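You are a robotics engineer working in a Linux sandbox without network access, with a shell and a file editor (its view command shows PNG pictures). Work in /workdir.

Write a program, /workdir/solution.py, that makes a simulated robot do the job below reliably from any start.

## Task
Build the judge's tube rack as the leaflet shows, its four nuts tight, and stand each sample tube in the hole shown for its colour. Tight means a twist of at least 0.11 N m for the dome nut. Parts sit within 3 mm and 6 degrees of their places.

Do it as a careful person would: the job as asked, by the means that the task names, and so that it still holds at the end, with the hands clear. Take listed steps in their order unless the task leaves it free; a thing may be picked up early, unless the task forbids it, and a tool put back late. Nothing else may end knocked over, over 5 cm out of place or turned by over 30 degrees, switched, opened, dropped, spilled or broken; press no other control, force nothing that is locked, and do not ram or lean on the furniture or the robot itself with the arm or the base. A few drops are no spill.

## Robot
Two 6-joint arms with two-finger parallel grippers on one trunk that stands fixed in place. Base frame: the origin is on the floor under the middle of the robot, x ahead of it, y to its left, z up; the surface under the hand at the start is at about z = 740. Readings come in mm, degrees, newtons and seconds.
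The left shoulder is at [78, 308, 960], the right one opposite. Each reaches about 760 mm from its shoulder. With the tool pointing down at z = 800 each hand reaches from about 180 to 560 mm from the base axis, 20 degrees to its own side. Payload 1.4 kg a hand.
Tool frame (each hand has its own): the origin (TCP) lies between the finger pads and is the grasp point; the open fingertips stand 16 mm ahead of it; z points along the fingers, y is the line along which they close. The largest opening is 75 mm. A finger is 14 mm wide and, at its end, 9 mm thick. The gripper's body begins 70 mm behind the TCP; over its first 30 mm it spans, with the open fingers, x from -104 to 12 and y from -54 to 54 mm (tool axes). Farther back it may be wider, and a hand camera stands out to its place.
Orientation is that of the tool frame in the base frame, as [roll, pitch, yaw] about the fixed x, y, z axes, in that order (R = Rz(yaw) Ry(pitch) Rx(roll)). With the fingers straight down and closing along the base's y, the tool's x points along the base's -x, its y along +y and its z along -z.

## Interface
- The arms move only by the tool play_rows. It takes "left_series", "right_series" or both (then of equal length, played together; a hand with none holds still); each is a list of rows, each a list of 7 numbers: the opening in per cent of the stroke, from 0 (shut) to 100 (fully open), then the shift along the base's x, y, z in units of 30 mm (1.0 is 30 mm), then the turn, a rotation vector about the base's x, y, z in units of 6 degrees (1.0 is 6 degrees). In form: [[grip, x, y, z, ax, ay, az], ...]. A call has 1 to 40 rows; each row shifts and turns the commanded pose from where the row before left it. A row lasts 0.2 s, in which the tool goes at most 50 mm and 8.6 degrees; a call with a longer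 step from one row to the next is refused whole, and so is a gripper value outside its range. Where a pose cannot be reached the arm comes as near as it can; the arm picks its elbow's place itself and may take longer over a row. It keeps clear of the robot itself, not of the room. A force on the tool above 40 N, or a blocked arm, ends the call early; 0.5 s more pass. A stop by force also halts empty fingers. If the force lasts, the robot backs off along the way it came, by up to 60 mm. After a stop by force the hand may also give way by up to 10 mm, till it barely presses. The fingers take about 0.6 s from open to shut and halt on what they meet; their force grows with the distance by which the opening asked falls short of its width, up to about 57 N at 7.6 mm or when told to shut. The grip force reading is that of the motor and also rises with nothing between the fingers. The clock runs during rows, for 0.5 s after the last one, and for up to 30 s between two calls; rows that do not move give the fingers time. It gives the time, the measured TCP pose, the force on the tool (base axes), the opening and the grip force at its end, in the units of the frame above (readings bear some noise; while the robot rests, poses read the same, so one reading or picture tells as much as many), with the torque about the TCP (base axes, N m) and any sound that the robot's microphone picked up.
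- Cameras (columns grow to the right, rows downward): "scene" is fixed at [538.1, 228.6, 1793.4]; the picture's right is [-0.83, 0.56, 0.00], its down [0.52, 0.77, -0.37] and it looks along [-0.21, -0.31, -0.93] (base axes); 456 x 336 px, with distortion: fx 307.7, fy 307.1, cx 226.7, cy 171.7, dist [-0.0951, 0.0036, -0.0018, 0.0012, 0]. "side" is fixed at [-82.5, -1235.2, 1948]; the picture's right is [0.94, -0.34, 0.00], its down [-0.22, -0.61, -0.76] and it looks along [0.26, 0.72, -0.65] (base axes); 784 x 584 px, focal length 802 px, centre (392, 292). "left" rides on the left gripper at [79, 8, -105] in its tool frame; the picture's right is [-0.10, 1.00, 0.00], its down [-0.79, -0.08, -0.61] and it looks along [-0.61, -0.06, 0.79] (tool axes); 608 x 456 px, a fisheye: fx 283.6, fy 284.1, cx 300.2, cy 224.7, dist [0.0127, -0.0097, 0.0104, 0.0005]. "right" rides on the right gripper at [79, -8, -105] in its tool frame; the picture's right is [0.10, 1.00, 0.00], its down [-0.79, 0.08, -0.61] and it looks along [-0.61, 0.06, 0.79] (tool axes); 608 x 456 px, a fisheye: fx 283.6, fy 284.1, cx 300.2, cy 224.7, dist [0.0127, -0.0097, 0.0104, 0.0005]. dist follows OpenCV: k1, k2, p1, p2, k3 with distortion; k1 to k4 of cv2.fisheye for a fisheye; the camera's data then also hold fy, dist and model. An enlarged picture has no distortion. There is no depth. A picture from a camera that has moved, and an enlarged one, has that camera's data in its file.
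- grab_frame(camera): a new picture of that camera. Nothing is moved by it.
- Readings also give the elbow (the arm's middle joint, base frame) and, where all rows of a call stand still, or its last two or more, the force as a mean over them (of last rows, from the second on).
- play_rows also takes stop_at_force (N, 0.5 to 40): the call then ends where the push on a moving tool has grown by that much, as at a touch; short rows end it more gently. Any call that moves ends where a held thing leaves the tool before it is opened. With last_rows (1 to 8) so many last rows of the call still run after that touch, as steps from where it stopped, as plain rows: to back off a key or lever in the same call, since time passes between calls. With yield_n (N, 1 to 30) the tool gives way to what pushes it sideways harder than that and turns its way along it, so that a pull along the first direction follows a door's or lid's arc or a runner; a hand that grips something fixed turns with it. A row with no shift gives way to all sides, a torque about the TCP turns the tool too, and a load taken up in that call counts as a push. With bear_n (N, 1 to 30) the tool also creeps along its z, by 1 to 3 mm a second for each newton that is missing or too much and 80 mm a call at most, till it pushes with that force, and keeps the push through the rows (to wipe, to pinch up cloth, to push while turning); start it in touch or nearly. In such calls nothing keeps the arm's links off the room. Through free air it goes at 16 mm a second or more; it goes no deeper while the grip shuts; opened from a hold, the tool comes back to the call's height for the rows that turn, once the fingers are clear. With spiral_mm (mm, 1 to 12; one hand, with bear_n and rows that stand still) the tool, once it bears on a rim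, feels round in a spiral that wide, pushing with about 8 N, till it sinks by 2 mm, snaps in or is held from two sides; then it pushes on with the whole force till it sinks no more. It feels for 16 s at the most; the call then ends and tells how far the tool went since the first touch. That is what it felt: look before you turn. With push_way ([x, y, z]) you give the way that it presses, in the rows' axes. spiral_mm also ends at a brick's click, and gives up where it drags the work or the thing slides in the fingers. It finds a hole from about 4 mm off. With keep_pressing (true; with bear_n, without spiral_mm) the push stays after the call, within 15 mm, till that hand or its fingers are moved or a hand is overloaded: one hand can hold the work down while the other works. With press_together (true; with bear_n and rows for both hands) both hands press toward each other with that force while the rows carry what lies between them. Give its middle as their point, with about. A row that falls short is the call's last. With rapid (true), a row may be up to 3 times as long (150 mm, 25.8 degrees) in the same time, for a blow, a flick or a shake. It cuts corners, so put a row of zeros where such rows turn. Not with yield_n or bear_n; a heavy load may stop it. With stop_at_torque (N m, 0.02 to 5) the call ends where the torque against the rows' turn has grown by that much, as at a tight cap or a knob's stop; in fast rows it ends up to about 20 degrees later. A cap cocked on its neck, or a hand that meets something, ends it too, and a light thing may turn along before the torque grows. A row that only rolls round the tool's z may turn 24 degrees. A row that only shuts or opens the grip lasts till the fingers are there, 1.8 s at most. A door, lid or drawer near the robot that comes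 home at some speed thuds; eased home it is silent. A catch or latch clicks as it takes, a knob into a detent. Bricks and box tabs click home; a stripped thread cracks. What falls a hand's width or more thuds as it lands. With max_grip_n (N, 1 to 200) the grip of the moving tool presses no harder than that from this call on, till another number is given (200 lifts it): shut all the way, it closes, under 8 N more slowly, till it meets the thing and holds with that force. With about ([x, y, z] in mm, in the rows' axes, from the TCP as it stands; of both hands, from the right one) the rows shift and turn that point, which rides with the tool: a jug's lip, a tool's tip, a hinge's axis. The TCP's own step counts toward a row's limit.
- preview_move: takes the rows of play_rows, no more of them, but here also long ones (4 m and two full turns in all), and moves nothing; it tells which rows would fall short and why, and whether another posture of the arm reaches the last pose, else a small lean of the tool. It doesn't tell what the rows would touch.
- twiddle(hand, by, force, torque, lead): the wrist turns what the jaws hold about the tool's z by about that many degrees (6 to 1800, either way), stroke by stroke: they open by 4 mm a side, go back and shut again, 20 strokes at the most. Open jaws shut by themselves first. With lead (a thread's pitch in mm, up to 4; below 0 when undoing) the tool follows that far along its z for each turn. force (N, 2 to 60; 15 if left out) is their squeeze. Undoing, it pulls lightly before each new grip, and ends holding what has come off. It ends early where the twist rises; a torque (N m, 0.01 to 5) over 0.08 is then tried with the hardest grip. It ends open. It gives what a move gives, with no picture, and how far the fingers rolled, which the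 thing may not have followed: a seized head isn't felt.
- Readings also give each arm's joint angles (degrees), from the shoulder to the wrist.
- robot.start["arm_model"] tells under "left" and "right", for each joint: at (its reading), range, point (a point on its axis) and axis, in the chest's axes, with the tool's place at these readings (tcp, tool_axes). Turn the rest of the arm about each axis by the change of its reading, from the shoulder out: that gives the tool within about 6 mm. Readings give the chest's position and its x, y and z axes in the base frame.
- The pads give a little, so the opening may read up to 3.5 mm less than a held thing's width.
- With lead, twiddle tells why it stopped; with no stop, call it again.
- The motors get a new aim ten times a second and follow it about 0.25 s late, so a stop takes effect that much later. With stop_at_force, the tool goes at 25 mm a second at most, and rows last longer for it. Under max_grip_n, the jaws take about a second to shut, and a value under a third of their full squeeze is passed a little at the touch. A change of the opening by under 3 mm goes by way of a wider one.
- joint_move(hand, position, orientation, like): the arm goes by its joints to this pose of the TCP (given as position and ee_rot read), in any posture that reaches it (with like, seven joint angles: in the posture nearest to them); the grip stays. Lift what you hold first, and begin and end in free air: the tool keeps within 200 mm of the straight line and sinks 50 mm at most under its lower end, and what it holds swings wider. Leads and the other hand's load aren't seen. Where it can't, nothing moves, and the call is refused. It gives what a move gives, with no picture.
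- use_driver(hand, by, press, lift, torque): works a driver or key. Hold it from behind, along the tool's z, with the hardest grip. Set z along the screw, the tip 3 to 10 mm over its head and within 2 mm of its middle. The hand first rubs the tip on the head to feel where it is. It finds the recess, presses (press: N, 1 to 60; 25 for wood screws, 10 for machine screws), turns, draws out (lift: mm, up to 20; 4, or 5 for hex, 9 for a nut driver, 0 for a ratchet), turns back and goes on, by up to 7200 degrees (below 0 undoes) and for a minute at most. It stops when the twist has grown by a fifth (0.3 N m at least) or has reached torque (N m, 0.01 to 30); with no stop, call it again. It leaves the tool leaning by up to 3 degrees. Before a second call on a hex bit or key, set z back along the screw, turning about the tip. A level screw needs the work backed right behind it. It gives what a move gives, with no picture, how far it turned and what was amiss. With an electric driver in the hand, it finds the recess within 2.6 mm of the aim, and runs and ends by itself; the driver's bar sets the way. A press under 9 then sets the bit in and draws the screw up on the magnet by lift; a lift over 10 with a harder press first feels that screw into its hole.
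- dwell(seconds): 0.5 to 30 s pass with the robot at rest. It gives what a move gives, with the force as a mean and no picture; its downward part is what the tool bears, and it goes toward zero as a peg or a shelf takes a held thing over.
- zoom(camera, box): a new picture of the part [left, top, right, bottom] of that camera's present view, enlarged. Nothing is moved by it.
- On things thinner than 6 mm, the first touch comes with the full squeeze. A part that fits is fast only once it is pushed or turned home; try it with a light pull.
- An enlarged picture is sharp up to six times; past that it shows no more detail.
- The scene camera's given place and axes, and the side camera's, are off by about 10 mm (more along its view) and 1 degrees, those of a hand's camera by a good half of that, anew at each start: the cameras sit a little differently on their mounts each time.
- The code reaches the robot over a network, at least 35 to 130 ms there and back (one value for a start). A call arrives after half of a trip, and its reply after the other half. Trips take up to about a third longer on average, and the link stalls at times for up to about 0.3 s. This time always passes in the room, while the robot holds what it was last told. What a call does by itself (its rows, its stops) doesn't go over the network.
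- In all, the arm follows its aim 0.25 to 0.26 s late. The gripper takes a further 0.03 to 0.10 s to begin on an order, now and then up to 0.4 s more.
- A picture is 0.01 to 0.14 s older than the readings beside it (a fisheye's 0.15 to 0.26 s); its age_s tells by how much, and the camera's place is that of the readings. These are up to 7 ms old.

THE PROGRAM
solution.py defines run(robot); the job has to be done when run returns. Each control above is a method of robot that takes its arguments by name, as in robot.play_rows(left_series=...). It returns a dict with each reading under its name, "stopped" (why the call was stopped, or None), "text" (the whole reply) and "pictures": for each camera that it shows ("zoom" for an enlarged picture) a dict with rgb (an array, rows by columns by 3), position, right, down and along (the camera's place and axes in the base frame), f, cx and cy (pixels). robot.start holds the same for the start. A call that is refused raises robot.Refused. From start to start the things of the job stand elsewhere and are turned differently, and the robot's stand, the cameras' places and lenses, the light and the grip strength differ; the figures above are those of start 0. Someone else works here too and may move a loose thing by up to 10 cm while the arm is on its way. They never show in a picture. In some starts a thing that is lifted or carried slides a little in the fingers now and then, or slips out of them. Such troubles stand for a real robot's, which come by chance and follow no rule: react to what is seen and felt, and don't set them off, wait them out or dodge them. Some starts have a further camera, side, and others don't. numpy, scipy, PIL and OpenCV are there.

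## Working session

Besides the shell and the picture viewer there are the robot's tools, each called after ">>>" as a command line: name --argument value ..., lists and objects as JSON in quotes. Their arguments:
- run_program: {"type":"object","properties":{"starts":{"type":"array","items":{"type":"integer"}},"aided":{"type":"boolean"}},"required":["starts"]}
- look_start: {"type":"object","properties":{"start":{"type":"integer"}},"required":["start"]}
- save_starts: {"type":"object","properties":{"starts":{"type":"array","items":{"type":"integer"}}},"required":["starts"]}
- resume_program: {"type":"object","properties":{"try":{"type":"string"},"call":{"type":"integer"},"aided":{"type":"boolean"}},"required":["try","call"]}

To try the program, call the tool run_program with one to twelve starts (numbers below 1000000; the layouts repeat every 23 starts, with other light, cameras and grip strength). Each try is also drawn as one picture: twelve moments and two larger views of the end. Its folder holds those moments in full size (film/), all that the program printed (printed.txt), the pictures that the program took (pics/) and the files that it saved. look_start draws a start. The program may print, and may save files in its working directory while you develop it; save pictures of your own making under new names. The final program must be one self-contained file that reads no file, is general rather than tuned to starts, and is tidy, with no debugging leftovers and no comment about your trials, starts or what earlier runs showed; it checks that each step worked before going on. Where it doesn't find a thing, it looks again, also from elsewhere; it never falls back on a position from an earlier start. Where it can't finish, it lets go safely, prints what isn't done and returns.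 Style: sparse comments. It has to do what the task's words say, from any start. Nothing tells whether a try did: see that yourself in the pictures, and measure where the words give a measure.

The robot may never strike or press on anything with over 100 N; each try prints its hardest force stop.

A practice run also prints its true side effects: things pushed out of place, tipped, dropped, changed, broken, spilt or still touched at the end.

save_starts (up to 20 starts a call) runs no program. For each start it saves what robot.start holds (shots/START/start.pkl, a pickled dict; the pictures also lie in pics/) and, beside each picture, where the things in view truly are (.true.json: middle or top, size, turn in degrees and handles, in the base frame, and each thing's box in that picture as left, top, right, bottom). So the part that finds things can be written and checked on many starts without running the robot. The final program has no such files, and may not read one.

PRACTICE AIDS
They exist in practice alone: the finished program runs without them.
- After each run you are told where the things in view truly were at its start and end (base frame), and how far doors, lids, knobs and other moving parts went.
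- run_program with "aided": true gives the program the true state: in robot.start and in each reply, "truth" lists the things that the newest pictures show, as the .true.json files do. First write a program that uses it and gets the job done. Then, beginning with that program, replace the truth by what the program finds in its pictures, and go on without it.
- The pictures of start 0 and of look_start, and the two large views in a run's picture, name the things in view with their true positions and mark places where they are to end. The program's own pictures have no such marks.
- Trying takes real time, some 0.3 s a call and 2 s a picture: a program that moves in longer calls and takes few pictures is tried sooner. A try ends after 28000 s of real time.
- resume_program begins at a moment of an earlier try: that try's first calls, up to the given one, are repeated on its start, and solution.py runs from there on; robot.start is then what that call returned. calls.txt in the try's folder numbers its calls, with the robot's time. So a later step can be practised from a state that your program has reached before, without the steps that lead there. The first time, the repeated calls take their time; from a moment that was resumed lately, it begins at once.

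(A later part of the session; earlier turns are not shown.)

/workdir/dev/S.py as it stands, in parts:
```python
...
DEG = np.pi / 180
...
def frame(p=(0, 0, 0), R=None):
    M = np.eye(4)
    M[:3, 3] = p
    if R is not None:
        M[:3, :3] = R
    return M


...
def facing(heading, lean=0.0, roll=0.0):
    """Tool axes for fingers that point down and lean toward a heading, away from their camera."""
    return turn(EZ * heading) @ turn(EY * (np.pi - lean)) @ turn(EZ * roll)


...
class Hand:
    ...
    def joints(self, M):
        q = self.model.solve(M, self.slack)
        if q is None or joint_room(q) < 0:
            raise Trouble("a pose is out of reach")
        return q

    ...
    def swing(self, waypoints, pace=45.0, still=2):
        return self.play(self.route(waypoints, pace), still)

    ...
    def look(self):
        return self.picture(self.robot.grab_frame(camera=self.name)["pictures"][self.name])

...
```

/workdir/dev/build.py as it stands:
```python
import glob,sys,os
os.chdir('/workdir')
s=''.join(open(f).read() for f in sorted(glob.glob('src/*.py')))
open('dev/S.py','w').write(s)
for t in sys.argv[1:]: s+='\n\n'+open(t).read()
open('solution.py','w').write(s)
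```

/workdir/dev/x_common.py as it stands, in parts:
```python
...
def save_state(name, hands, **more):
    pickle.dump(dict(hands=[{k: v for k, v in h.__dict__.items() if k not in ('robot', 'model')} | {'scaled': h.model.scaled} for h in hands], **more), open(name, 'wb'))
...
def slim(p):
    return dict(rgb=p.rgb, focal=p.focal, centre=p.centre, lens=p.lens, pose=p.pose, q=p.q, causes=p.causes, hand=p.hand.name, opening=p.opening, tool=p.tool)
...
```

```bash
cd /workdir && cat > dev/x_i.py <<'EOF'
VIEWS = {
    "left": [(340, 140, 950, 50, -15, 20), (270, 160, 960, -15, 25, -20), (250, -50, 925, 0, 25, -5),
             (470, -90, 955, 0, 35, -30), (530, 50, 930, 10, 30, 15), (460, 80, 985, -60, 25, 0),
             (500, 180, 945, -35, 50, 30), (550, 70, 940, -60, 40, 35), (390, 320, 965, -90, -20, 25),
             (530, 440, 955, -30, 20, 15), (490, 430, 925, -45, 40, 5), (330, 460, 965, -65, 5, 15),
             (320, 460, 960, -35, 25, 30), (230, 460, 945, -20, 40, -5)],
    "right": [(470, -330, 935, 65, 35, 25), (360, -470, 950, 30, 50, -15), (440, -470, 930, 65, 15, -5),
              (470, -310, 930, 85, -20, -30), (420, -190, 940, 90, 25, -20), (510, -260, 940, 75, 40, -5),
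              (510, -320, 1000, 55, 35, -35), (560, -140, 940, 65, 45, -30), (490, 40, 950, 25, 30, 30),
              (420, 40, 955, -10, 30, -35), (380, 30, 1020, 30, 25, 10), (360, 10, 935, 55, 45, 15),
              (260, 30, 945, -5, 30, -25), (270, -110, 935, 0, 30, 15)]}
def run(robot):
    hands = [Hand(robot, n) for n in ('left', 'right')]
    park = lambda h: h.joints(frame((270, 470 * h.side, 990), facing(h.side * 30 * DEG)))
    for h in hands: h.swing([park(h)])
    log = []
    for h in hands:
        for view in VIEWS[h.name]:
            s = h.swing([h.joints(frame(view[:3], facing(*np.array(view[3:]) * DEG)))], still=3)
            if s: print(s, view)
            log.append(slim(h.look()))
        h.swing([park(h)])
    pickle.dump(log, open('log.pkl', 'wb')); save_state('state.pkl', hands)
EOF
python3 dev/build.py dev/x_common.py dev/x_i.py; df -h /workdir | tail -1; du -sh runs
```

```text
/dev/vda        252G  2.3G   79G   3% /
577M	runs
```

>>> run_program --starts '[23,26,27,28,30,35,36,37,38,40,42,45]'

```text
start 23: the program ran to its end; ended at 94 s after 60 calls; force stops 0; side effects: none; picture: runs/019_start23/film.png
truly, at the start (base frame, mm): rack base middle [318.0, -94.0, 779.0], turned 54.0 degrees; short spacer middle [239.0, 337.0, 747.0], turned -73.0 degrees; long spacer middle [251.0, 13.0, 759.0], turned -38.0 degrees; short spacer middle [445.0, 308.0, 747.0], turned -146.0 degrees; long spacer middle [265.0, 93.0, 759.0], turned 119.0 degrees; short spacer middle [469.0, 249.0, 755.0], turned 118.0 degrees; long spacer middle [401.0, 233.0, 767.0], turned -117.0 degrees; short spacer middle [281.0, 55.0, 747.0], turned -158.0 degrees; long spacer middle [582.0, 71.0, 759.0], turned -133.0 degrees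; holed acrylic plate middle [454.0, -120.0, 756.0], turned -99.0 degrees; holed acrylic plate middle [543.0, -134.0, 756.0], turned -99.0 degrees; blue-capped sample tube middle [398.0, -323.0, 802.0], turned -65.0 degrees; blue-capped sample tube middle [372.0, -385.0, 802.0], turned -65.0 degrees; green-capped sample tube middle [334.0, -303.0, 802.0], turned -65.0 degrees; green-capped sample tube middle [417.0, -364.0, 802.0], turned -65.0 degrees; yellow-capped sample tube middle [380.0, -282.0, 802.0], turned -65.0 degrees
truly, at the end (base frame, mm): rack base middle [318.0, -94.0, 779.0], turned 54.0 degrees; short spacer middle [239.0, 337.0, 747.0], turned -73.0 degrees; long spacer middle [251.0, 13.0, 759.0], turned -38.0 degrees; short spacer middle [445.0, 308.0, 747.0], turned -146.0 degrees; long spacer middle [265.0, 93.0, 759.0], turned 119.0 degrees; short spacer middle [469.0, 249.0, 755.0], turned 118.0 degrees; long spacer middle [401.0, 233.0, 767.0], turned -117.0 degrees; short spacer middle [281.0, 55.0, 747.0], turned -158.0 degrees; long spacer middle [582.0, 71.0, 759.0], turned -133.0 degrees; holed acrylic plate middle [454.0, -120.0, 756.0], turned -99.0 degrees; holed acrylic plate middle [543.0, -134.0, 756.0], turned -99.0 degrees; blue-capped sample tube middle [398.0, -323.0, 802.0], turned -65.0 degrees; blue-capped sample tube middle [372.0, -385.0, 802.0], turned -65.0 degrees; green-capped sample tube middle [334.0, -303.0, 802.0], turned -65.0 degrees; green-capped sample tube middle [417.0, -364.0, 802.0], turned -65.0 degrees; yellow-capped sample tube middle [380.0, -282.0, 802.0], turned -65.0 degrees

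start 26: the program ran to its end; ended at 96 s after 60 calls; force stops 0; side effects: none; picture: runs/019_start26/film.png
truly, at the start (base frame, mm): rack base middle [395.0, -150.0, 779.0], turned 174.0 degrees; short spacer middle [373.0, 41.0, 747.0], turned -143.0 degrees; long spacer middle [338.0, 191.0, 759.0], turned -147.0 degrees; short spacer middle [588.0, 199.0, 747.0], turned -108.0 degrees; long spacer middle [608.0, 32.0, 759.0], turned -111.0 degrees; short spacer middle [316.0, -4.0, 747.0], turned -180.0 degrees; long spacer middle [699.0, 92.0, 759.0], turned 1.0 degrees; short spacer middle [317.0, 108.0, 747.0], turned -4.0 degrees; long spacer middle [677.0, 47.0, 759.0], turned 31.0 degrees; holed acrylic plate middle [526.0, -65.0, 756.0], turned -92.0 degrees; holed acrylic plate middle [616.0, -68.0, 756.0], turned -92.0 degrees; blue-capped sample tube middle [429.0, -319.0, 802.0], turned -107.0 degrees; blue-capped sample tube middle [368.0, -347.0, 802.0], turned -107.0 degrees; green-capped sample tube middle [395.0, -262.0, 802.0], turned -107.0 degrees; green-capped sample tube middle [416.0, -362.0, 802.0], turned -107.0 degrees; yellow-capped sample tube middle [442.0, -276.0, 802.0], turned -107.0 degrees
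truly, at the end (base frame, mm): rack base middle [395.0, -150.0, 779.0], turned 174.0 degrees; short spacer middle [373.0, 41.0, 747.0], turned -143.0 degrees; long spacer middle [338.0, 191.0, 759.0], turned -147.0 degrees; long spacer middle [608.0, 32.0, 759.0], turned -111.0 degrees; short spacer middle [316.0, -4.0, 747.0], turned -180.0 degrees; long spacer middle [699.0, 92.0, 759.0], turned 1.0 degrees; short spacer middle [317.0, 108.0, 747.0], turned -4.0 degrees; long spacer middle [677.0, 47.0, 759.0], turned 31.0 degrees; holed acrylic plate middle [526.0, -65.0, 756.0], turned -92.0 degrees; holed acrylic plate middle [616.0, -68.0, 756.0], turned -92.0 degrees; blue-capped sample tube middle [429.0, -319.0, 802.0], turned -107.0 degrees; blue-capped sample tube middle [368.0, -347.0, 802.0], turned -107.0 degrees; green-capped sample tube middle [395.0, -262.0, 802.0], turned -107.0 degrees; green-capped sample tube middle [416.0, -362.0, 802.0], turned -107.0 degrees; yellow-capped sample tube middle [442.0, -276.0, 802.0], turned -107.0 degrees; red-capped sample tube middle [381.0, -304.0, 802.0], turned -107.0 degrees

start 27: the program ran to its end; ended at 93 s after 60 calls; force stops 0; side effects: none; picture: runs/019_start27/film.png
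truly, at the start (base frame, mm): rack base middle [450.0, -150.0, 779.0], turned 96.0 degrees; short spacer middle [496.0, 154.0, 755.0], turned -148.0 degrees; long spacer middle [516.0, 206.0, 767.0], turned -13.0 degrees; short spacer middle [765.0, 114.0, 747.0], turned -44.0 degrees; long spacer middle [540.0, 71.0, 759.0], turned 20.0 degrees; short spacer middle [468.0, -36.0, 747.0], turned 109.0 degrees; long spacer middle [673.0, 224.0, 759.0], turned -50.0 degrees; short spacer middle [534.0, 401.0, 747.0], turned -4.0 degrees; long spacer middle [490.0, 41.0, 759.0], turned -80.0 degrees; holed acrylic plate middle [614.0, -58.0, 756.0], turned -91.0 degrees; holed acrylic plate middle [704.0, -59.0, 756.0], turned -91.0 degrees; blue-capped sample tube middle [623.0, -305.0, 802.0], turned -78.0 degrees; blue-capped sample tube middle [583.0, -360.0, 802.0], turned -78.0 degrees; green-capped sample tube middle [565.0, -271.0, 802.0], turned -78.0 degrees; green-capped sample tube middle [632.0, -349.0, 802.0], turned -78.0 degrees; yellow-capped sample tube middle [614.0, -261.0, 802.0], turned -78.0 degrees
truly, at the end (base frame, mm): rack base middle [450.0, -150.0, 779.0], turned 96.0 degrees; short spacer middle [496.0, 154.0, 755.0], turned -148.0 degrees; long spacer middle [516.0, 206.0, 767.0], turned -13.0 degrees; short spacer middle [765.0, 114.0, 747.0], turned -44.0 degrees; long spacer middle [540.0, 71.0, 759.0], turned 20.0 degrees; short spacer middle [468.0, -36.0, 747.0], turned 109.0 degrees; long spacer middle [673.0, 224.0, 759.0], turned -50.0 degrees; short spacer middle [534.0, 401.0, 747.0], turned -4.0 degrees; long spacer middle [490.0, 41.0, 759.0], turned -80.0 degrees; holed acrylic plate middle [614.0, -58.0, 756.0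], turned -91.0 degrees; holed acrylic plate middle [704.0, -59.0, 756.0], turned -91.0 degrees; blue-capped sample tube middle [623.0, -305.0, 802.0], turned -78.0 degrees; blue-capped sample tube middle [583.0, -360.0, 802.0], turned -78.0 degrees; green-capped sample tube middle [565.0, -271.0, 802.0], turned -78.0 degrees; green-capped sample tube middle [632.0, -349.0, 802.0], turned -78.0 degrees; yellow-capped sample tube middle [614.0, -261.0, 802.0], turned -78.0 degrees

start 28: the program ran to its end; ended at 93 s after 60 calls; force stops 0; side effects: none; picture: runs/019_start28/film.png
truly, at the start (base frame, mm): rack base middle [405.0, -133.0, 779.0], turned -5.0 degrees; short spacer middle [560.0, -57.0, 747.0], turned 162.0 degrees; long spacer middle [335.0, 77.0, 759.0], turned -78.0 degrees; short spacer middle [357.0, 19.0, 747.0], turned 48.0 degrees; long spacer middle [717.0, 34.0, 759.0], turned 123.0 degrees; short spacer middle [348.0, 213.0, 747.0], turned -112.0 degrees; long spacer middle [532.0, 174.0, 767.0], turned -4.0 degrees; short spacer middle [644.0, 160.0, 747.0], turned -173.0 degrees; long spacer middle [524.0, -44.0, 759.0], turned 167.0 degrees; holed acrylic plate middle [575.0, -196.0, 756.0], turned -110.0 degrees; holed acrylic plate middle [660.0, -227.0, 756.0], turned -110.0 degrees; blue-capped sample tube middle [454.0, -282.0, 802.0], turned -97.0 degrees; blue-capped sample tube middle [399.0, -321.0, 802.0], turned -97.0 degrees; green-capped sample tube middle [410.0, -232.0, 802.0], turned -97.0 degrees; green-capped sample tube middle [448.0, -327.0, 802.0], turned -97.0 degrees; yellow-capped sample tube middle [460.0, -238.0, 802.0], turned -97.0 degrees
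truly, at the end (base frame, mm): rack base middle [405.0, -133.0, 779.0], turned -5.0 degrees; short spacer middle [560.0, -57.0, 747.0], turned 162.0 degrees; long spacer middle [335.0, 77.0, 759.0], turned -78.0 degrees; short spacer middle [357.0, 19.0, 747.0], turned 48.0 degrees; long spacer middle [717.0, 34.0, 759.0], turned 123.0 degrees; short spacer middle [348.0, 213.0, 747.0], turned -112.0 degrees; long spacer middle [532.0, 174.0, 767.0], turned -4.0 degrees; short spacer middle [644.0, 160.0, 747.0], turned -173.0 degrees; long spacer middle [524.0, -44.0, 759.0], turned 167.0 degrees; holed acrylic plate middle [575.0, -196.0, 756.0], turned -110.0 degrees; holed acrylic plate middle [660.0, -227.0, 756.0], turned -110.0 degrees; blue-capped sample tube middle [454.0, -282.0, 802.0], turned -97.0 degrees; blue-capped sample tube middle [399.0, -321.0, 802.0], turned -97.0 degrees; green-capped sample tube middle [410.0, -232.0, 802.0], turned -97.0 degrees; green-capped sample tube middle [448.0, -327.0, 802.0], turned -97.0 degrees; yellow-capped sample tube middle [460.0, -238.0, 802.0], turned -97.0 degrees

start 30: the program ran to its end; ended at 96 s after 60 calls; force stops 0; side effects: none; picture: runs/019_start30/film.png
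truly, at the start (base frame, mm): rack base middle [622.0, -178.0, 779.0], turned -91.0 degrees; short spacer middle [327.0, -3.0, 747.0], turned -123.0 degrees; long spacer middle [350.0, 142.0, 759.0], turned 109.0 degrees; short spacer middle [417.0, 325.0, 755.0], turned -153.0 degrees; long spacer middle [621.0, 24.0, 759.0], turned 86.0 degrees; short spacer middle [604.0, 93.0, 747.0], turned -132.0 degrees; long spacer middle [490.0, 404.0, 759.0], turned 109.0 degrees; short spacer middle [445.0, 285.0, 755.0], turned -117.0 degrees; long spacer middle [689.0, 49.0, 759.0], turned -27.0 degrees; holed acrylic plate middle [429.0, 4.0, 756.0], turned -81.0 degrees; holed acrylic plate middle [518.0, 18.0, 756.0], turned -81.0 degrees; blue-capped sample tube middle [425.0, -205.0, 802.0], turned -66.0 degrees; blue-capped sample tube middle [398.0, -267.0, 802.0], turned -66.0 degrees; green-capped sample tube middle [361.0, -185.0, 802.0], turned -66.0 degrees; green-capped sample tube middle [443.0, -247.0, 802.0], turned -66.0 degrees; yellow-capped sample tube middle [407.0, -164.0, 802.0], turned -66.0 degrees
truly, at the end (base frame, mm): rack base middle [622.0, -178.0, 779.0], turned -91.0 degrees; short spacer middle [327.0, -3.0, 747.0], turned -123.0 degrees; long spacer middle [350.0, 142.0, 759.0], turned 109.0 degrees; short spacer middle [417.0, 325.0, 755.0], turned -153.0 degrees; long spacer middle [621.0, 24.0, 759.0], turned 86.0 degrees; short spacer middle [604.0, 93.0, 747.0], turned -132.0 degrees; long spacer middle [490.0, 404.0, 759.0], turned 109.0 degrees; short spacer middle [445.0, 285.0, 755.0], turned -117.0 degrees; long spacer middle [689.0, 49.0, 759.0], turned -27.0 degrees; holed acrylic plate middle [429.0, 4.0, 756.0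], turned -81.0 degrees; holed acrylic plate middle [518.0, 18.0, 756.0], turned -81.0 degrees; blue-capped sample tube middle [425.0, -205.0, 802.0], turned -66.0 degrees; blue-capped sample tube middle [398.0, -267.0, 802.0], turned -66.0 degrees; green-capped sample tube middle [361.0, -185.0, 802.0], turned -66.0 degrees; green-capped sample tube middle [443.0, -247.0, 802.0], turned -66.0 degrees; yellow-capped sample tube middle [407.0, -164.0, 802.0], turned -66.0 degrees

start 35: the program ran to its end; ended at 93 s after 60 calls; force stops 0; side effects: none; picture: runs/019_start35/film.png
truly, at the start (base frame, mm): rack base middle [476.0, -115.0, 779.0], turned -75.0 degrees; short spacer middle [723.0, 148.0, 747.0], turned -134.0 degrees; long spacer middle [416.0, 98.0, 759.0], turned 180.0 degrees; short spacer middle [395.0, 6.0, 747.0], turned -110.0 degrees; long spacer middle [440.0, 37.0, 759.0], turned -113.0 degrees; short spacer middle [652.0, 144.0, 747.0], turned 4.0 degrees; long spacer middle [599.0, 51.0, 767.0], turned 142.0 degrees; short spacer middle [738.0, 93.0, 747.0], turned 53.0 degrees; long spacer middle [680.0, -14.0, 759.0], turned -28.0 degrees; holed acrylic plate middle [642.0, -135.0, 756.0], turned -105.0 degrees; holed acrylic plate middle [729.0, -158.0, 756.0], turned -105.0 degrees; blue-capped sample tube middle [453.0, -375.0, 802.0], turned -97.0 degrees; blue-capped sample tube middle [397.0, -414.0, 802.0], turned -97.0 degrees; green-capped sample tube middle [408.0, -324.0, 802.0], turned -97.0 degrees; green-capped sample tube middle [447.0, -420.0, 802.0], turned -97.0 degrees; yellow-capped sample tube middle [458.0, -331.0, 802.0], turned -97.0 degrees
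truly, at the end (base frame, mm): rack base middle [476.0, -115.0, 779.0], turned -75.0 degrees; short spacer middle [723.0, 148.0, 747.0], turned -134.0 degrees; long spacer middle [416.0, 98.0, 759.0], turned 180.0 degrees; short spacer middle [395.0, 6.0, 747.0], turned -110.0 degrees; long spacer middle [440.0, 37.0, 759.0], turned -113.0 degrees; short spacer middle [652.0, 144.0, 747.0], turned 4.0 degrees; long spacer middle [599.0, 51.0, 767.0], turned 142.0 degrees; short spacer middle [738.0, 93.0, 747.0], turned 53.0 degrees; long spacer middle [680.0, -14.0, 759.0], turned -28.0 degrees; holed acrylic plate middle [642.0, -135.0, 756.0], turned -105.0 degrees; holed acrylic plate middle [729.0, -158.0, 756.0], turned -105.0 degrees; blue-capped sample tube middle [453.0, -375.0, 802.0], turned -97.0 degrees; blue-capped sample tube middle [397.0, -414.0, 802.0], turned -97.0 degrees; green-capped sample tube middle [408.0, -324.0, 802.0], turned -97.0 degrees; green-capped sample tube middle [447.0, -420.0, 802.0], turned -97.0 degrees; yellow-capped sample tube middle [458.0, -331.0, 802.0], turned -97.0 degrees

start 36: the program ran to its end; ended at 94 s after 60 calls; force stops 0; side effects: none; picture: runs/019_start36/film.png
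truly, at the start (base frame, mm): rack base middle [413.0, -125.0, 779.0], turned 29.0 degrees; short spacer middle [580.0, 342.0, 747.0], turned -29.0 degrees; long spacer middle [349.0, 263.0, 759.0], turned 144.0 degrees; short spacer middle [451.0, 63.0, 747.0], turned -107.0 degrees; long spacer middle [619.0, 256.0, 759.0], turned -130.0 degrees; short spacer middle [585.0, 85.0, 746.0], turned -1.0 degrees; long spacer middle [755.0, 36.0, 759.0], turned -52.0 degrees; short spacer middle [574.0, -227.0, 747.0], turned -10.0 degrees; long spacer middle [358.0, 205.0, 759.0], turned 117.0 degrees; holed acrylic plate middle [574.0, -20.0, 756.0], turned -97.0 degrees; holed acrylic plate middle [663.0, -30.0, 756.0], turned -97.0 degrees; blue-capped sample tube middle [468.0, -340.0, 802.0], turned -118.0 degrees; blue-capped sample tube middle [403.0, -357.0, 802.0], turned -118.0 degrees; green-capped sample tube middle [445.0, -277.0, 802.0], turned -118.0 degrees; green-capped sample tube middle [447.0, -380.0, 802.0], turned -118.0 degrees; yellow-capped sample tube middle [490.0, -301.0, 802.0], turned -118.0 degrees
truly, at the end (base frame, mm): rack base middle [413.0, -125.0, 779.0], turned 29.0 degrees; short spacer middle [580.0, 342.0, 747.0], turned -29.0 degrees; long spacer middle [349.0, 263.0, 759.0], turned 144.0 degrees; short spacer middle [451.0, 63.0, 747.0], turned -107.0 degrees; long spacer middle [619.0, 256.0, 759.0], turned -130.0 degrees; short spacer middle [585.0, 85.0, 746.0], turned -1.0 degrees; long spacer middle [755.0, 36.0, 759.0], turned -52.0 degrees; short spacer middle [574.0, -227.0, 747.0], turned -10.0 degrees; long spacer middle [358.0, 205.0, 759.0], turned 117.0 degrees; holed acrylic plate middle [574.0, -20.0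, 756.0], turned -97.0 degrees; holed acrylic plate middle [663.0, -30.0, 756.0], turned -97.0 degrees; blue-capped sample tube middle [468.0, -340.0, 802.0], turned -118.0 degrees; blue-capped sample tube middle [403.0, -357.0, 802.0], turned -118.0 degrees; green-capped sample tube middle [445.0, -277.0, 802.0], turned -118.0 degrees; green-capped sample tube middle [447.0, -380.0, 802.0], turned -118.0 degrees; yellow-capped sample tube middle [490.0, -301.0, 802.0], turned -118.0 degrees

start 37: the program ran to its end; ended at 92 s after 60 calls; force stops 0; side effects: none; picture: runs/019_start37/film.png
truly, at the start (base frame, mm): rack base middle [576.0, -338.0, 779.0], turned -38.0 degrees; short spacer middle [593.0, 57.0, 747.0], turned 126.0 degrees; long spacer middle [553.0, 134.0, 759.0], turned -107.0 degrees; short spacer middle [401.0, 315.0, 747.0], turned 97.0 degrees; long spacer middle [401.0, 281.0, 759.0], turned 125.0 degrees; short spacer middle [307.0, 324.0, 747.0], turned -95.0 degrees; long spacer middle [293.0, 40.0, 759.0], turned 20.0 degrees; short spacer middle [513.0, 84.0, 747.0], turned 163.0 degrees; long spacer middle [621.0, 14.0, 759.0], turned 148.0 degrees; holed acrylic plate middle [434.0, -75.0, 756.0], turned -107.0 degrees; holed acrylic plate middle [520.0, -101.0, 756.0], turned -107.0 degrees; blue-capped sample tube middle [379.0, -325.0, 802.0], turned -109.0 degrees; blue-capped sample tube middle [317.0, -351.0, 802.0], turned -109.0 degrees; green-capped sample tube middle [346.0, -266.0, 802.0], turned -109.0 degrees; green-capped sample tube middle [364.0, -367.0, 802.0], turned -109.0 degrees; yellow-capped sample tube middle [394.0, -282.0, 802.0], turned -109.0 degrees
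truly, at the end (base frame, mm): rack base middle [576.0, -338.0, 779.0], turned -38.0 degrees; short spacer middle [593.0, 57.0, 747.0], turned 126.0 degrees; long spacer middle [553.0, 134.0, 759.0], turned -107.0 degrees; short spacer middle [401.0, 315.0, 747.0], turned 97.0 degrees; long spacer middle [401.0, 281.0, 759.0], turned 125.0 degrees; short spacer middle [307.0, 324.0, 747.0], turned -95.0 degrees; long spacer middle [293.0, 40.0, 759.0], turned 20.0 degrees; short spacer middle [513.0, 84.0, 747.0], turned 163.0 degrees; long spacer middle [621.0, 14.0, 759.0], turned 148.0 degrees; holed acrylic plate middle [434.0, -75.0, 756.0], turned -107.0 degrees; holed acrylic plate middle [520.0, -101.0, 756.0], turned -107.0 degrees; blue-capped sample tube middle [379.0, -325.0, 802.0], turned -109.0 degrees; blue-capped sample tube middle [317.0, -351.0, 802.0], turned -109.0 degrees; green-capped sample tube middle [346.0, -266.0, 802.0], turned -109.0 degrees; green-capped sample tube middle [364.0, -367.0, 802.0], turned -109.0 degrees; yellow-capped sample tube middle [394.0, -282.0, 802.0], turned -109.0 degrees

start 38: the program ran to its end; ended at 91 s after 60 calls; force stops 0; side effects: none; picture: runs/019_start38/film.png
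truly, at the start (base frame, mm): rack base middle [466.0, -448.0, 779.0], turned 28.0 degrees; short spacer middle [355.0, 187.0, 747.0], turned 37.0 degrees; long spacer middle [499.0, 31.0, 759.0], turned -128.0 degrees; short spacer middle [658.0, -75.0, 747.0], turned -96.0 degrees; long spacer middle [481.0, 356.0, 759.0], turned 13.0 degrees; short spacer middle [655.0, 99.0, 747.0], turned 56.0 degrees; long spacer middle [496.0, 243.0, 767.0], turned 104.0 degrees; short spacer middle [355.0, 124.0, 747.0], turned -106.0 degrees; long spacer middle [505.0, 201.0, 767.0], turned -127.0 degrees; holed acrylic plate middle [512.0, -70.0, 756.0], turned -94.0 degrees; holed acrylic plate middle [601.0, -77.0, 756.0], turned -94.0 degrees; blue-capped sample tube middle [541.0, -254.0, 802.0], turned -53.0 degrees; blue-capped sample tube middle [528.0, -320.0, 802.0], turned -53.0 degrees; green-capped sample tube middle [474.0, -248.0, 802.0], turned -53.0 degrees; green-capped sample tube middle [568.0, -290.0, 802.0], turned -53.0 degrees; yellow-capped sample tube middle [514.0, -218.0, 802.0], turned -53.0 degrees
truly, at the end (base frame, mm): rack base middle [466.0, -448.0, 779.0], turned 28.0 degrees; short spacer middle [355.0, 187.0, 747.0], turned 37.0 degrees; long spacer middle [499.0, 31.0, 759.0], turned -128.0 degrees; short spacer middle [658.0, -75.0, 747.0], turned -96.0 degrees; long spacer middle [481.0, 356.0, 759.0], turned 13.0 degrees; short spacer middle [655.0, 99.0, 747.0], turned 56.0 degrees; long spacer middle [496.0, 243.0, 767.0], turned 104.0 degrees; short spacer middle [355.0, 124.0, 747.0], turned -106.0 degrees; long spacer middle [505.0, 201.0, 767.0], turned -127.0 degrees; holed acrylic plate middle [512.0, -70.0, 756.0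], turned -94.0 degrees; holed acrylic plate middle [601.0, -77.0, 756.0], turned -94.0 degrees; blue-capped sample tube middle [541.0, -254.0, 802.0], turned -53.0 degrees; blue-capped sample tube middle [528.0, -320.0, 802.0], turned -53.0 degrees; green-capped sample tube middle [474.0, -248.0, 802.0], turned -53.0 degrees; green-capped sample tube middle [568.0, -290.0, 802.0], turned -53.0 degrees; yellow-capped sample tube middle [514.0, -218.0, 802.0], turned -53.0 degrees

start 40: the program ran to its end; ended at 99 s after 60 calls; force stops 0; side effects: none; picture: runs/019_start40/film.png
truly, at the start (base frame, mm): rack base middle [361.0, -53.0, 779.0], turned -105.0 degrees; short spacer middle [299.0, 333.0, 747.0], turned 57.0 degrees; long spacer middle [655.0, 89.0, 759.0], turned -28.0 degrees; short spacer middle [455.0, 169.0, 755.0], turned -119.0 degrees; long spacer middle [284.0, 234.0, 759.0], turned 126.0 degrees; short spacer middle [614.0, 273.0, 747.0], turned -119.0 degrees; long spacer middle [536.0, 101.0, 759.0], turned -108.0 degrees; short spacer middle [667.0, 127.0, 747.0], turned 93.0 degrees; long spacer middle [437.0, 320.0, 746.0], turned 167.0 degrees; holed acrylic plate middle [494.0, -21.0, 756.0], turned -103.0 degrees; holed acrylic plate middle [582.0, -41.0, 756.0], turned -103.0 degrees; blue-capped sample tube middle [463.0, -285.0, 802.0], turned -62.0 degrees; blue-capped sample tube middle [440.0, -348.0, 802.0], turned -62.0 degrees; green-capped sample tube middle [398.0, -268.0, 802.0], turned -62.0 degrees; green-capped sample tube middle [484.0, -325.0, 802.0], turned -62.0 degrees; yellow-capped sample tube middle [442.0, -245.0, 802.0], turned -62.0 degrees
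truly, at the end (base frame, mm): rack base middle [361.0, -53.0, 779.0], turned -105.0 degrees; short spacer middle [299.0, 333.0, 747.0], turned 57.0 degrees; long spacer middle [655.0, 89.0, 759.0], turned -28.0 degrees; short spacer middle [455.0, 169.0, 755.0], turned -119.0 degrees; long spacer middle [284.0, 234.0, 759.0], turned 126.0 degrees; short spacer middle [614.0, 273.0, 747.0], turned -119.0 degrees; long spacer middle [536.0, 101.0, 759.0], turned -108.0 degrees; short spacer middle [667.0, 127.0, 747.0], turned 93.0 degrees; long spacer middle [437.0, 320.0, 746.0], turned 167.0 degrees; holed acrylic plate middle [494.0, -21.0, 756.0], turned -103.0 degrees; holed acrylic plate middle [582.0, -41.0, 756.0], turned -103.0 degrees; blue-capped sample tube middle [463.0, -285.0, 802.0], turned -62.0 degrees; blue-capped sample tube middle [440.0, -348.0, 802.0], turned -62.0 degrees; green-capped sample tube middle [398.0, -268.0, 802.0], turned -62.0 degrees; green-capped sample tube middle [484.0, -325.0, 802.0], turned -62.0 degrees; yellow-capped sample tube middle [442.0, -245.0, 802.0], turned -62.0 degrees

start 42: the program ran to its end; ended at 92 s after 60 calls; force stops 0; side effects: none; picture: runs/019_start42/film.png
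truly, at the start (base frame, mm): rack base middle [349.0, -119.0, 779.0], turned 97.0 degrees; short spacer middle [591.0, 242.0, 747.0], turned -27.0 degrees; long spacer middle [375.0, 118.0, 759.0], turned 163.0 degrees; short spacer middle [448.0, 261.0, 747.0], turned 111.0 degrees; long spacer middle [582.0, 296.0, 759.0], turned -179.0 degrees; short spacer middle [414.0, 102.0, 747.0], turned -171.0 degrees; long spacer middle [398.0, 508.0, 759.0], turned 76.0 degrees; short spacer middle [611.0, 390.0, 747.0], turned 112.0 degrees; long spacer middle [424.0, 165.0, 759.0], turned 64.0 degrees; holed acrylic plate middle [555.0, 8.0, 756.0], turned -74.0 degrees; holed acrylic plate middle [641.0, 33.0, 756.0], turned -74.0 degrees; blue-capped sample tube middle [531.0, -195.0, 802.0], turned -114.0 degrees; blue-capped sample tube middle [467.0, -216.0, 802.0], turned -114.0 degrees; green-capped sample tube middle [503.0, -134.0, 802.0], turned -114.0 degrees; green-capped sample tube middle [513.0, -236.0, 802.0], turned -114.0 degrees; yellow-capped sample tube middle [549.0, -154.0, 802.0], turned -114.0 degrees
truly, at the end (base frame, mm): rack base middle [349.0, -119.0, 779.0], turned 97.0 degrees; short spacer middle [591.0, 242.0, 747.0], turned -27.0 degrees; long spacer middle [375.0, 118.0, 759.0], turned 163.0 degrees; short spacer middle [448.0, 261.0, 747.0], turned 111.0 degrees; long spacer middle [582.0, 296.0, 759.0], turned -179.0 degrees; short spacer middle [414.0, 102.0, 747.0], turned -171.0 degrees; long spacer middle [398.0, 508.0, 759.0], turned 76.0 degrees; short spacer middle [611.0, 390.0, 747.0], turned 112.0 degrees; long spacer middle [424.0, 165.0, 759.0], turned 64.0 degrees; holed acrylic plate middle [555.0, 8.0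, 756.0], turned -74.0 degrees; holed acrylic plate middle [641.0, 33.0, 756.0], turned -74.0 degrees; blue-capped sample tube middle [531.0, -195.0, 802.0], turned -114.0 degrees; blue-capped sample tube middle [467.0, -216.0, 802.0], turned -114.0 degrees; green-capped sample tube middle [503.0, -134.0, 802.0], turned -114.0 degrees; green-capped sample tube middle [513.0, -236.0, 802.0], turned -114.0 degrees; yellow-capped sample tube middle [549.0, -154.0, 802.0], turned -114.0 degrees

start 45: the program ran to its end; ended at 96 s after 60 calls; force stops 0; side effects: none; picture: runs/019_start45/film.png
truly, at the start (base frame, mm): rack base middle [620.0, -152.0, 779.0], turned -164.0 degrees; short spacer middle [642.0, 131.0, 747.0], turned 106.0 degrees; long spacer middle [431.0, 241.0, 767.0], turned -166.0 degrees; short spacer middle [571.0, 114.0, 747.0], turned 77.0 degrees; long spacer middle [441.0, 70.0, 759.0], turned -17.0 degrees; short spacer middle [691.0, 56.0, 747.0], turned 39.0 degrees; long spacer middle [428.0, -11.0, 759.0], turned -70.0 degrees; short spacer middle [468.0, -77.0, 747.0], turned -92.0 degrees; long spacer middle [281.0, 246.0, 759.0], turned 135.0 degrees; holed acrylic plate middle [520.0, 5.0, 756.0], turned -90.0 degrees; holed acrylic plate middle [610.0, 5.0, 756.0], turned -90.0 degrees; blue-capped sample tube middle [457.0, -184.0, 802.0], turned -68.0 degrees; blue-capped sample tube middle [428.0, -244.0, 802.0], turned -68.0 degrees; green-capped sample tube middle [394.0, -161.0, 802.0], turned -68.0 degrees; green-capped sample tube middle [474.0, -225.0, 802.0], turned -68.0 degrees; yellow-capped sample tube middle [440.0, -142.0, 802.0], turned -68.0 degrees
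truly, at the end (base frame, mm): rack base middle [620.0, -152.0, 779.0], turned -164.0 degrees; short spacer middle [642.0, 131.0, 747.0], turned 106.0 degrees; long spacer middle [431.0, 241.0, 767.0], turned -166.0 degrees; short spacer middle [571.0, 114.0, 747.0], turned 77.0 degrees; long spacer middle [441.0, 70.0, 759.0], turned -17.0 degrees; short spacer middle [691.0, 56.0, 747.0], turned 39.0 degrees; long spacer middle [428.0, -11.0, 759.0], turned -70.0 degrees; short spacer middle [468.0, -77.0, 747.0], turned -92.0 degrees; long spacer middle [281.0, 246.0, 759.0], turned 135.0 degrees; holed acrylic plate middle [520.0, 5.0, 756.0], turned -90.0 degrees; holed acrylic plate middle [610.0, 5.0, 756.0], turned -90.0 degrees; blue-capped sample tube middle [457.0, -184.0, 802.0], turned -68.0 degrees; blue-capped sample tube middle [428.0, -244.0, 802.0], turned -68.0 degrees; green-capped sample tube middle [394.0, -161.0, 802.0], turned -68.0 degrees; green-capped sample tube middle [474.0, -225.0, 802.0], turned -68.0 degrees; yellow-capped sample tube middle [440.0, -142.0, 802.0], turned -68.0 degrees
```

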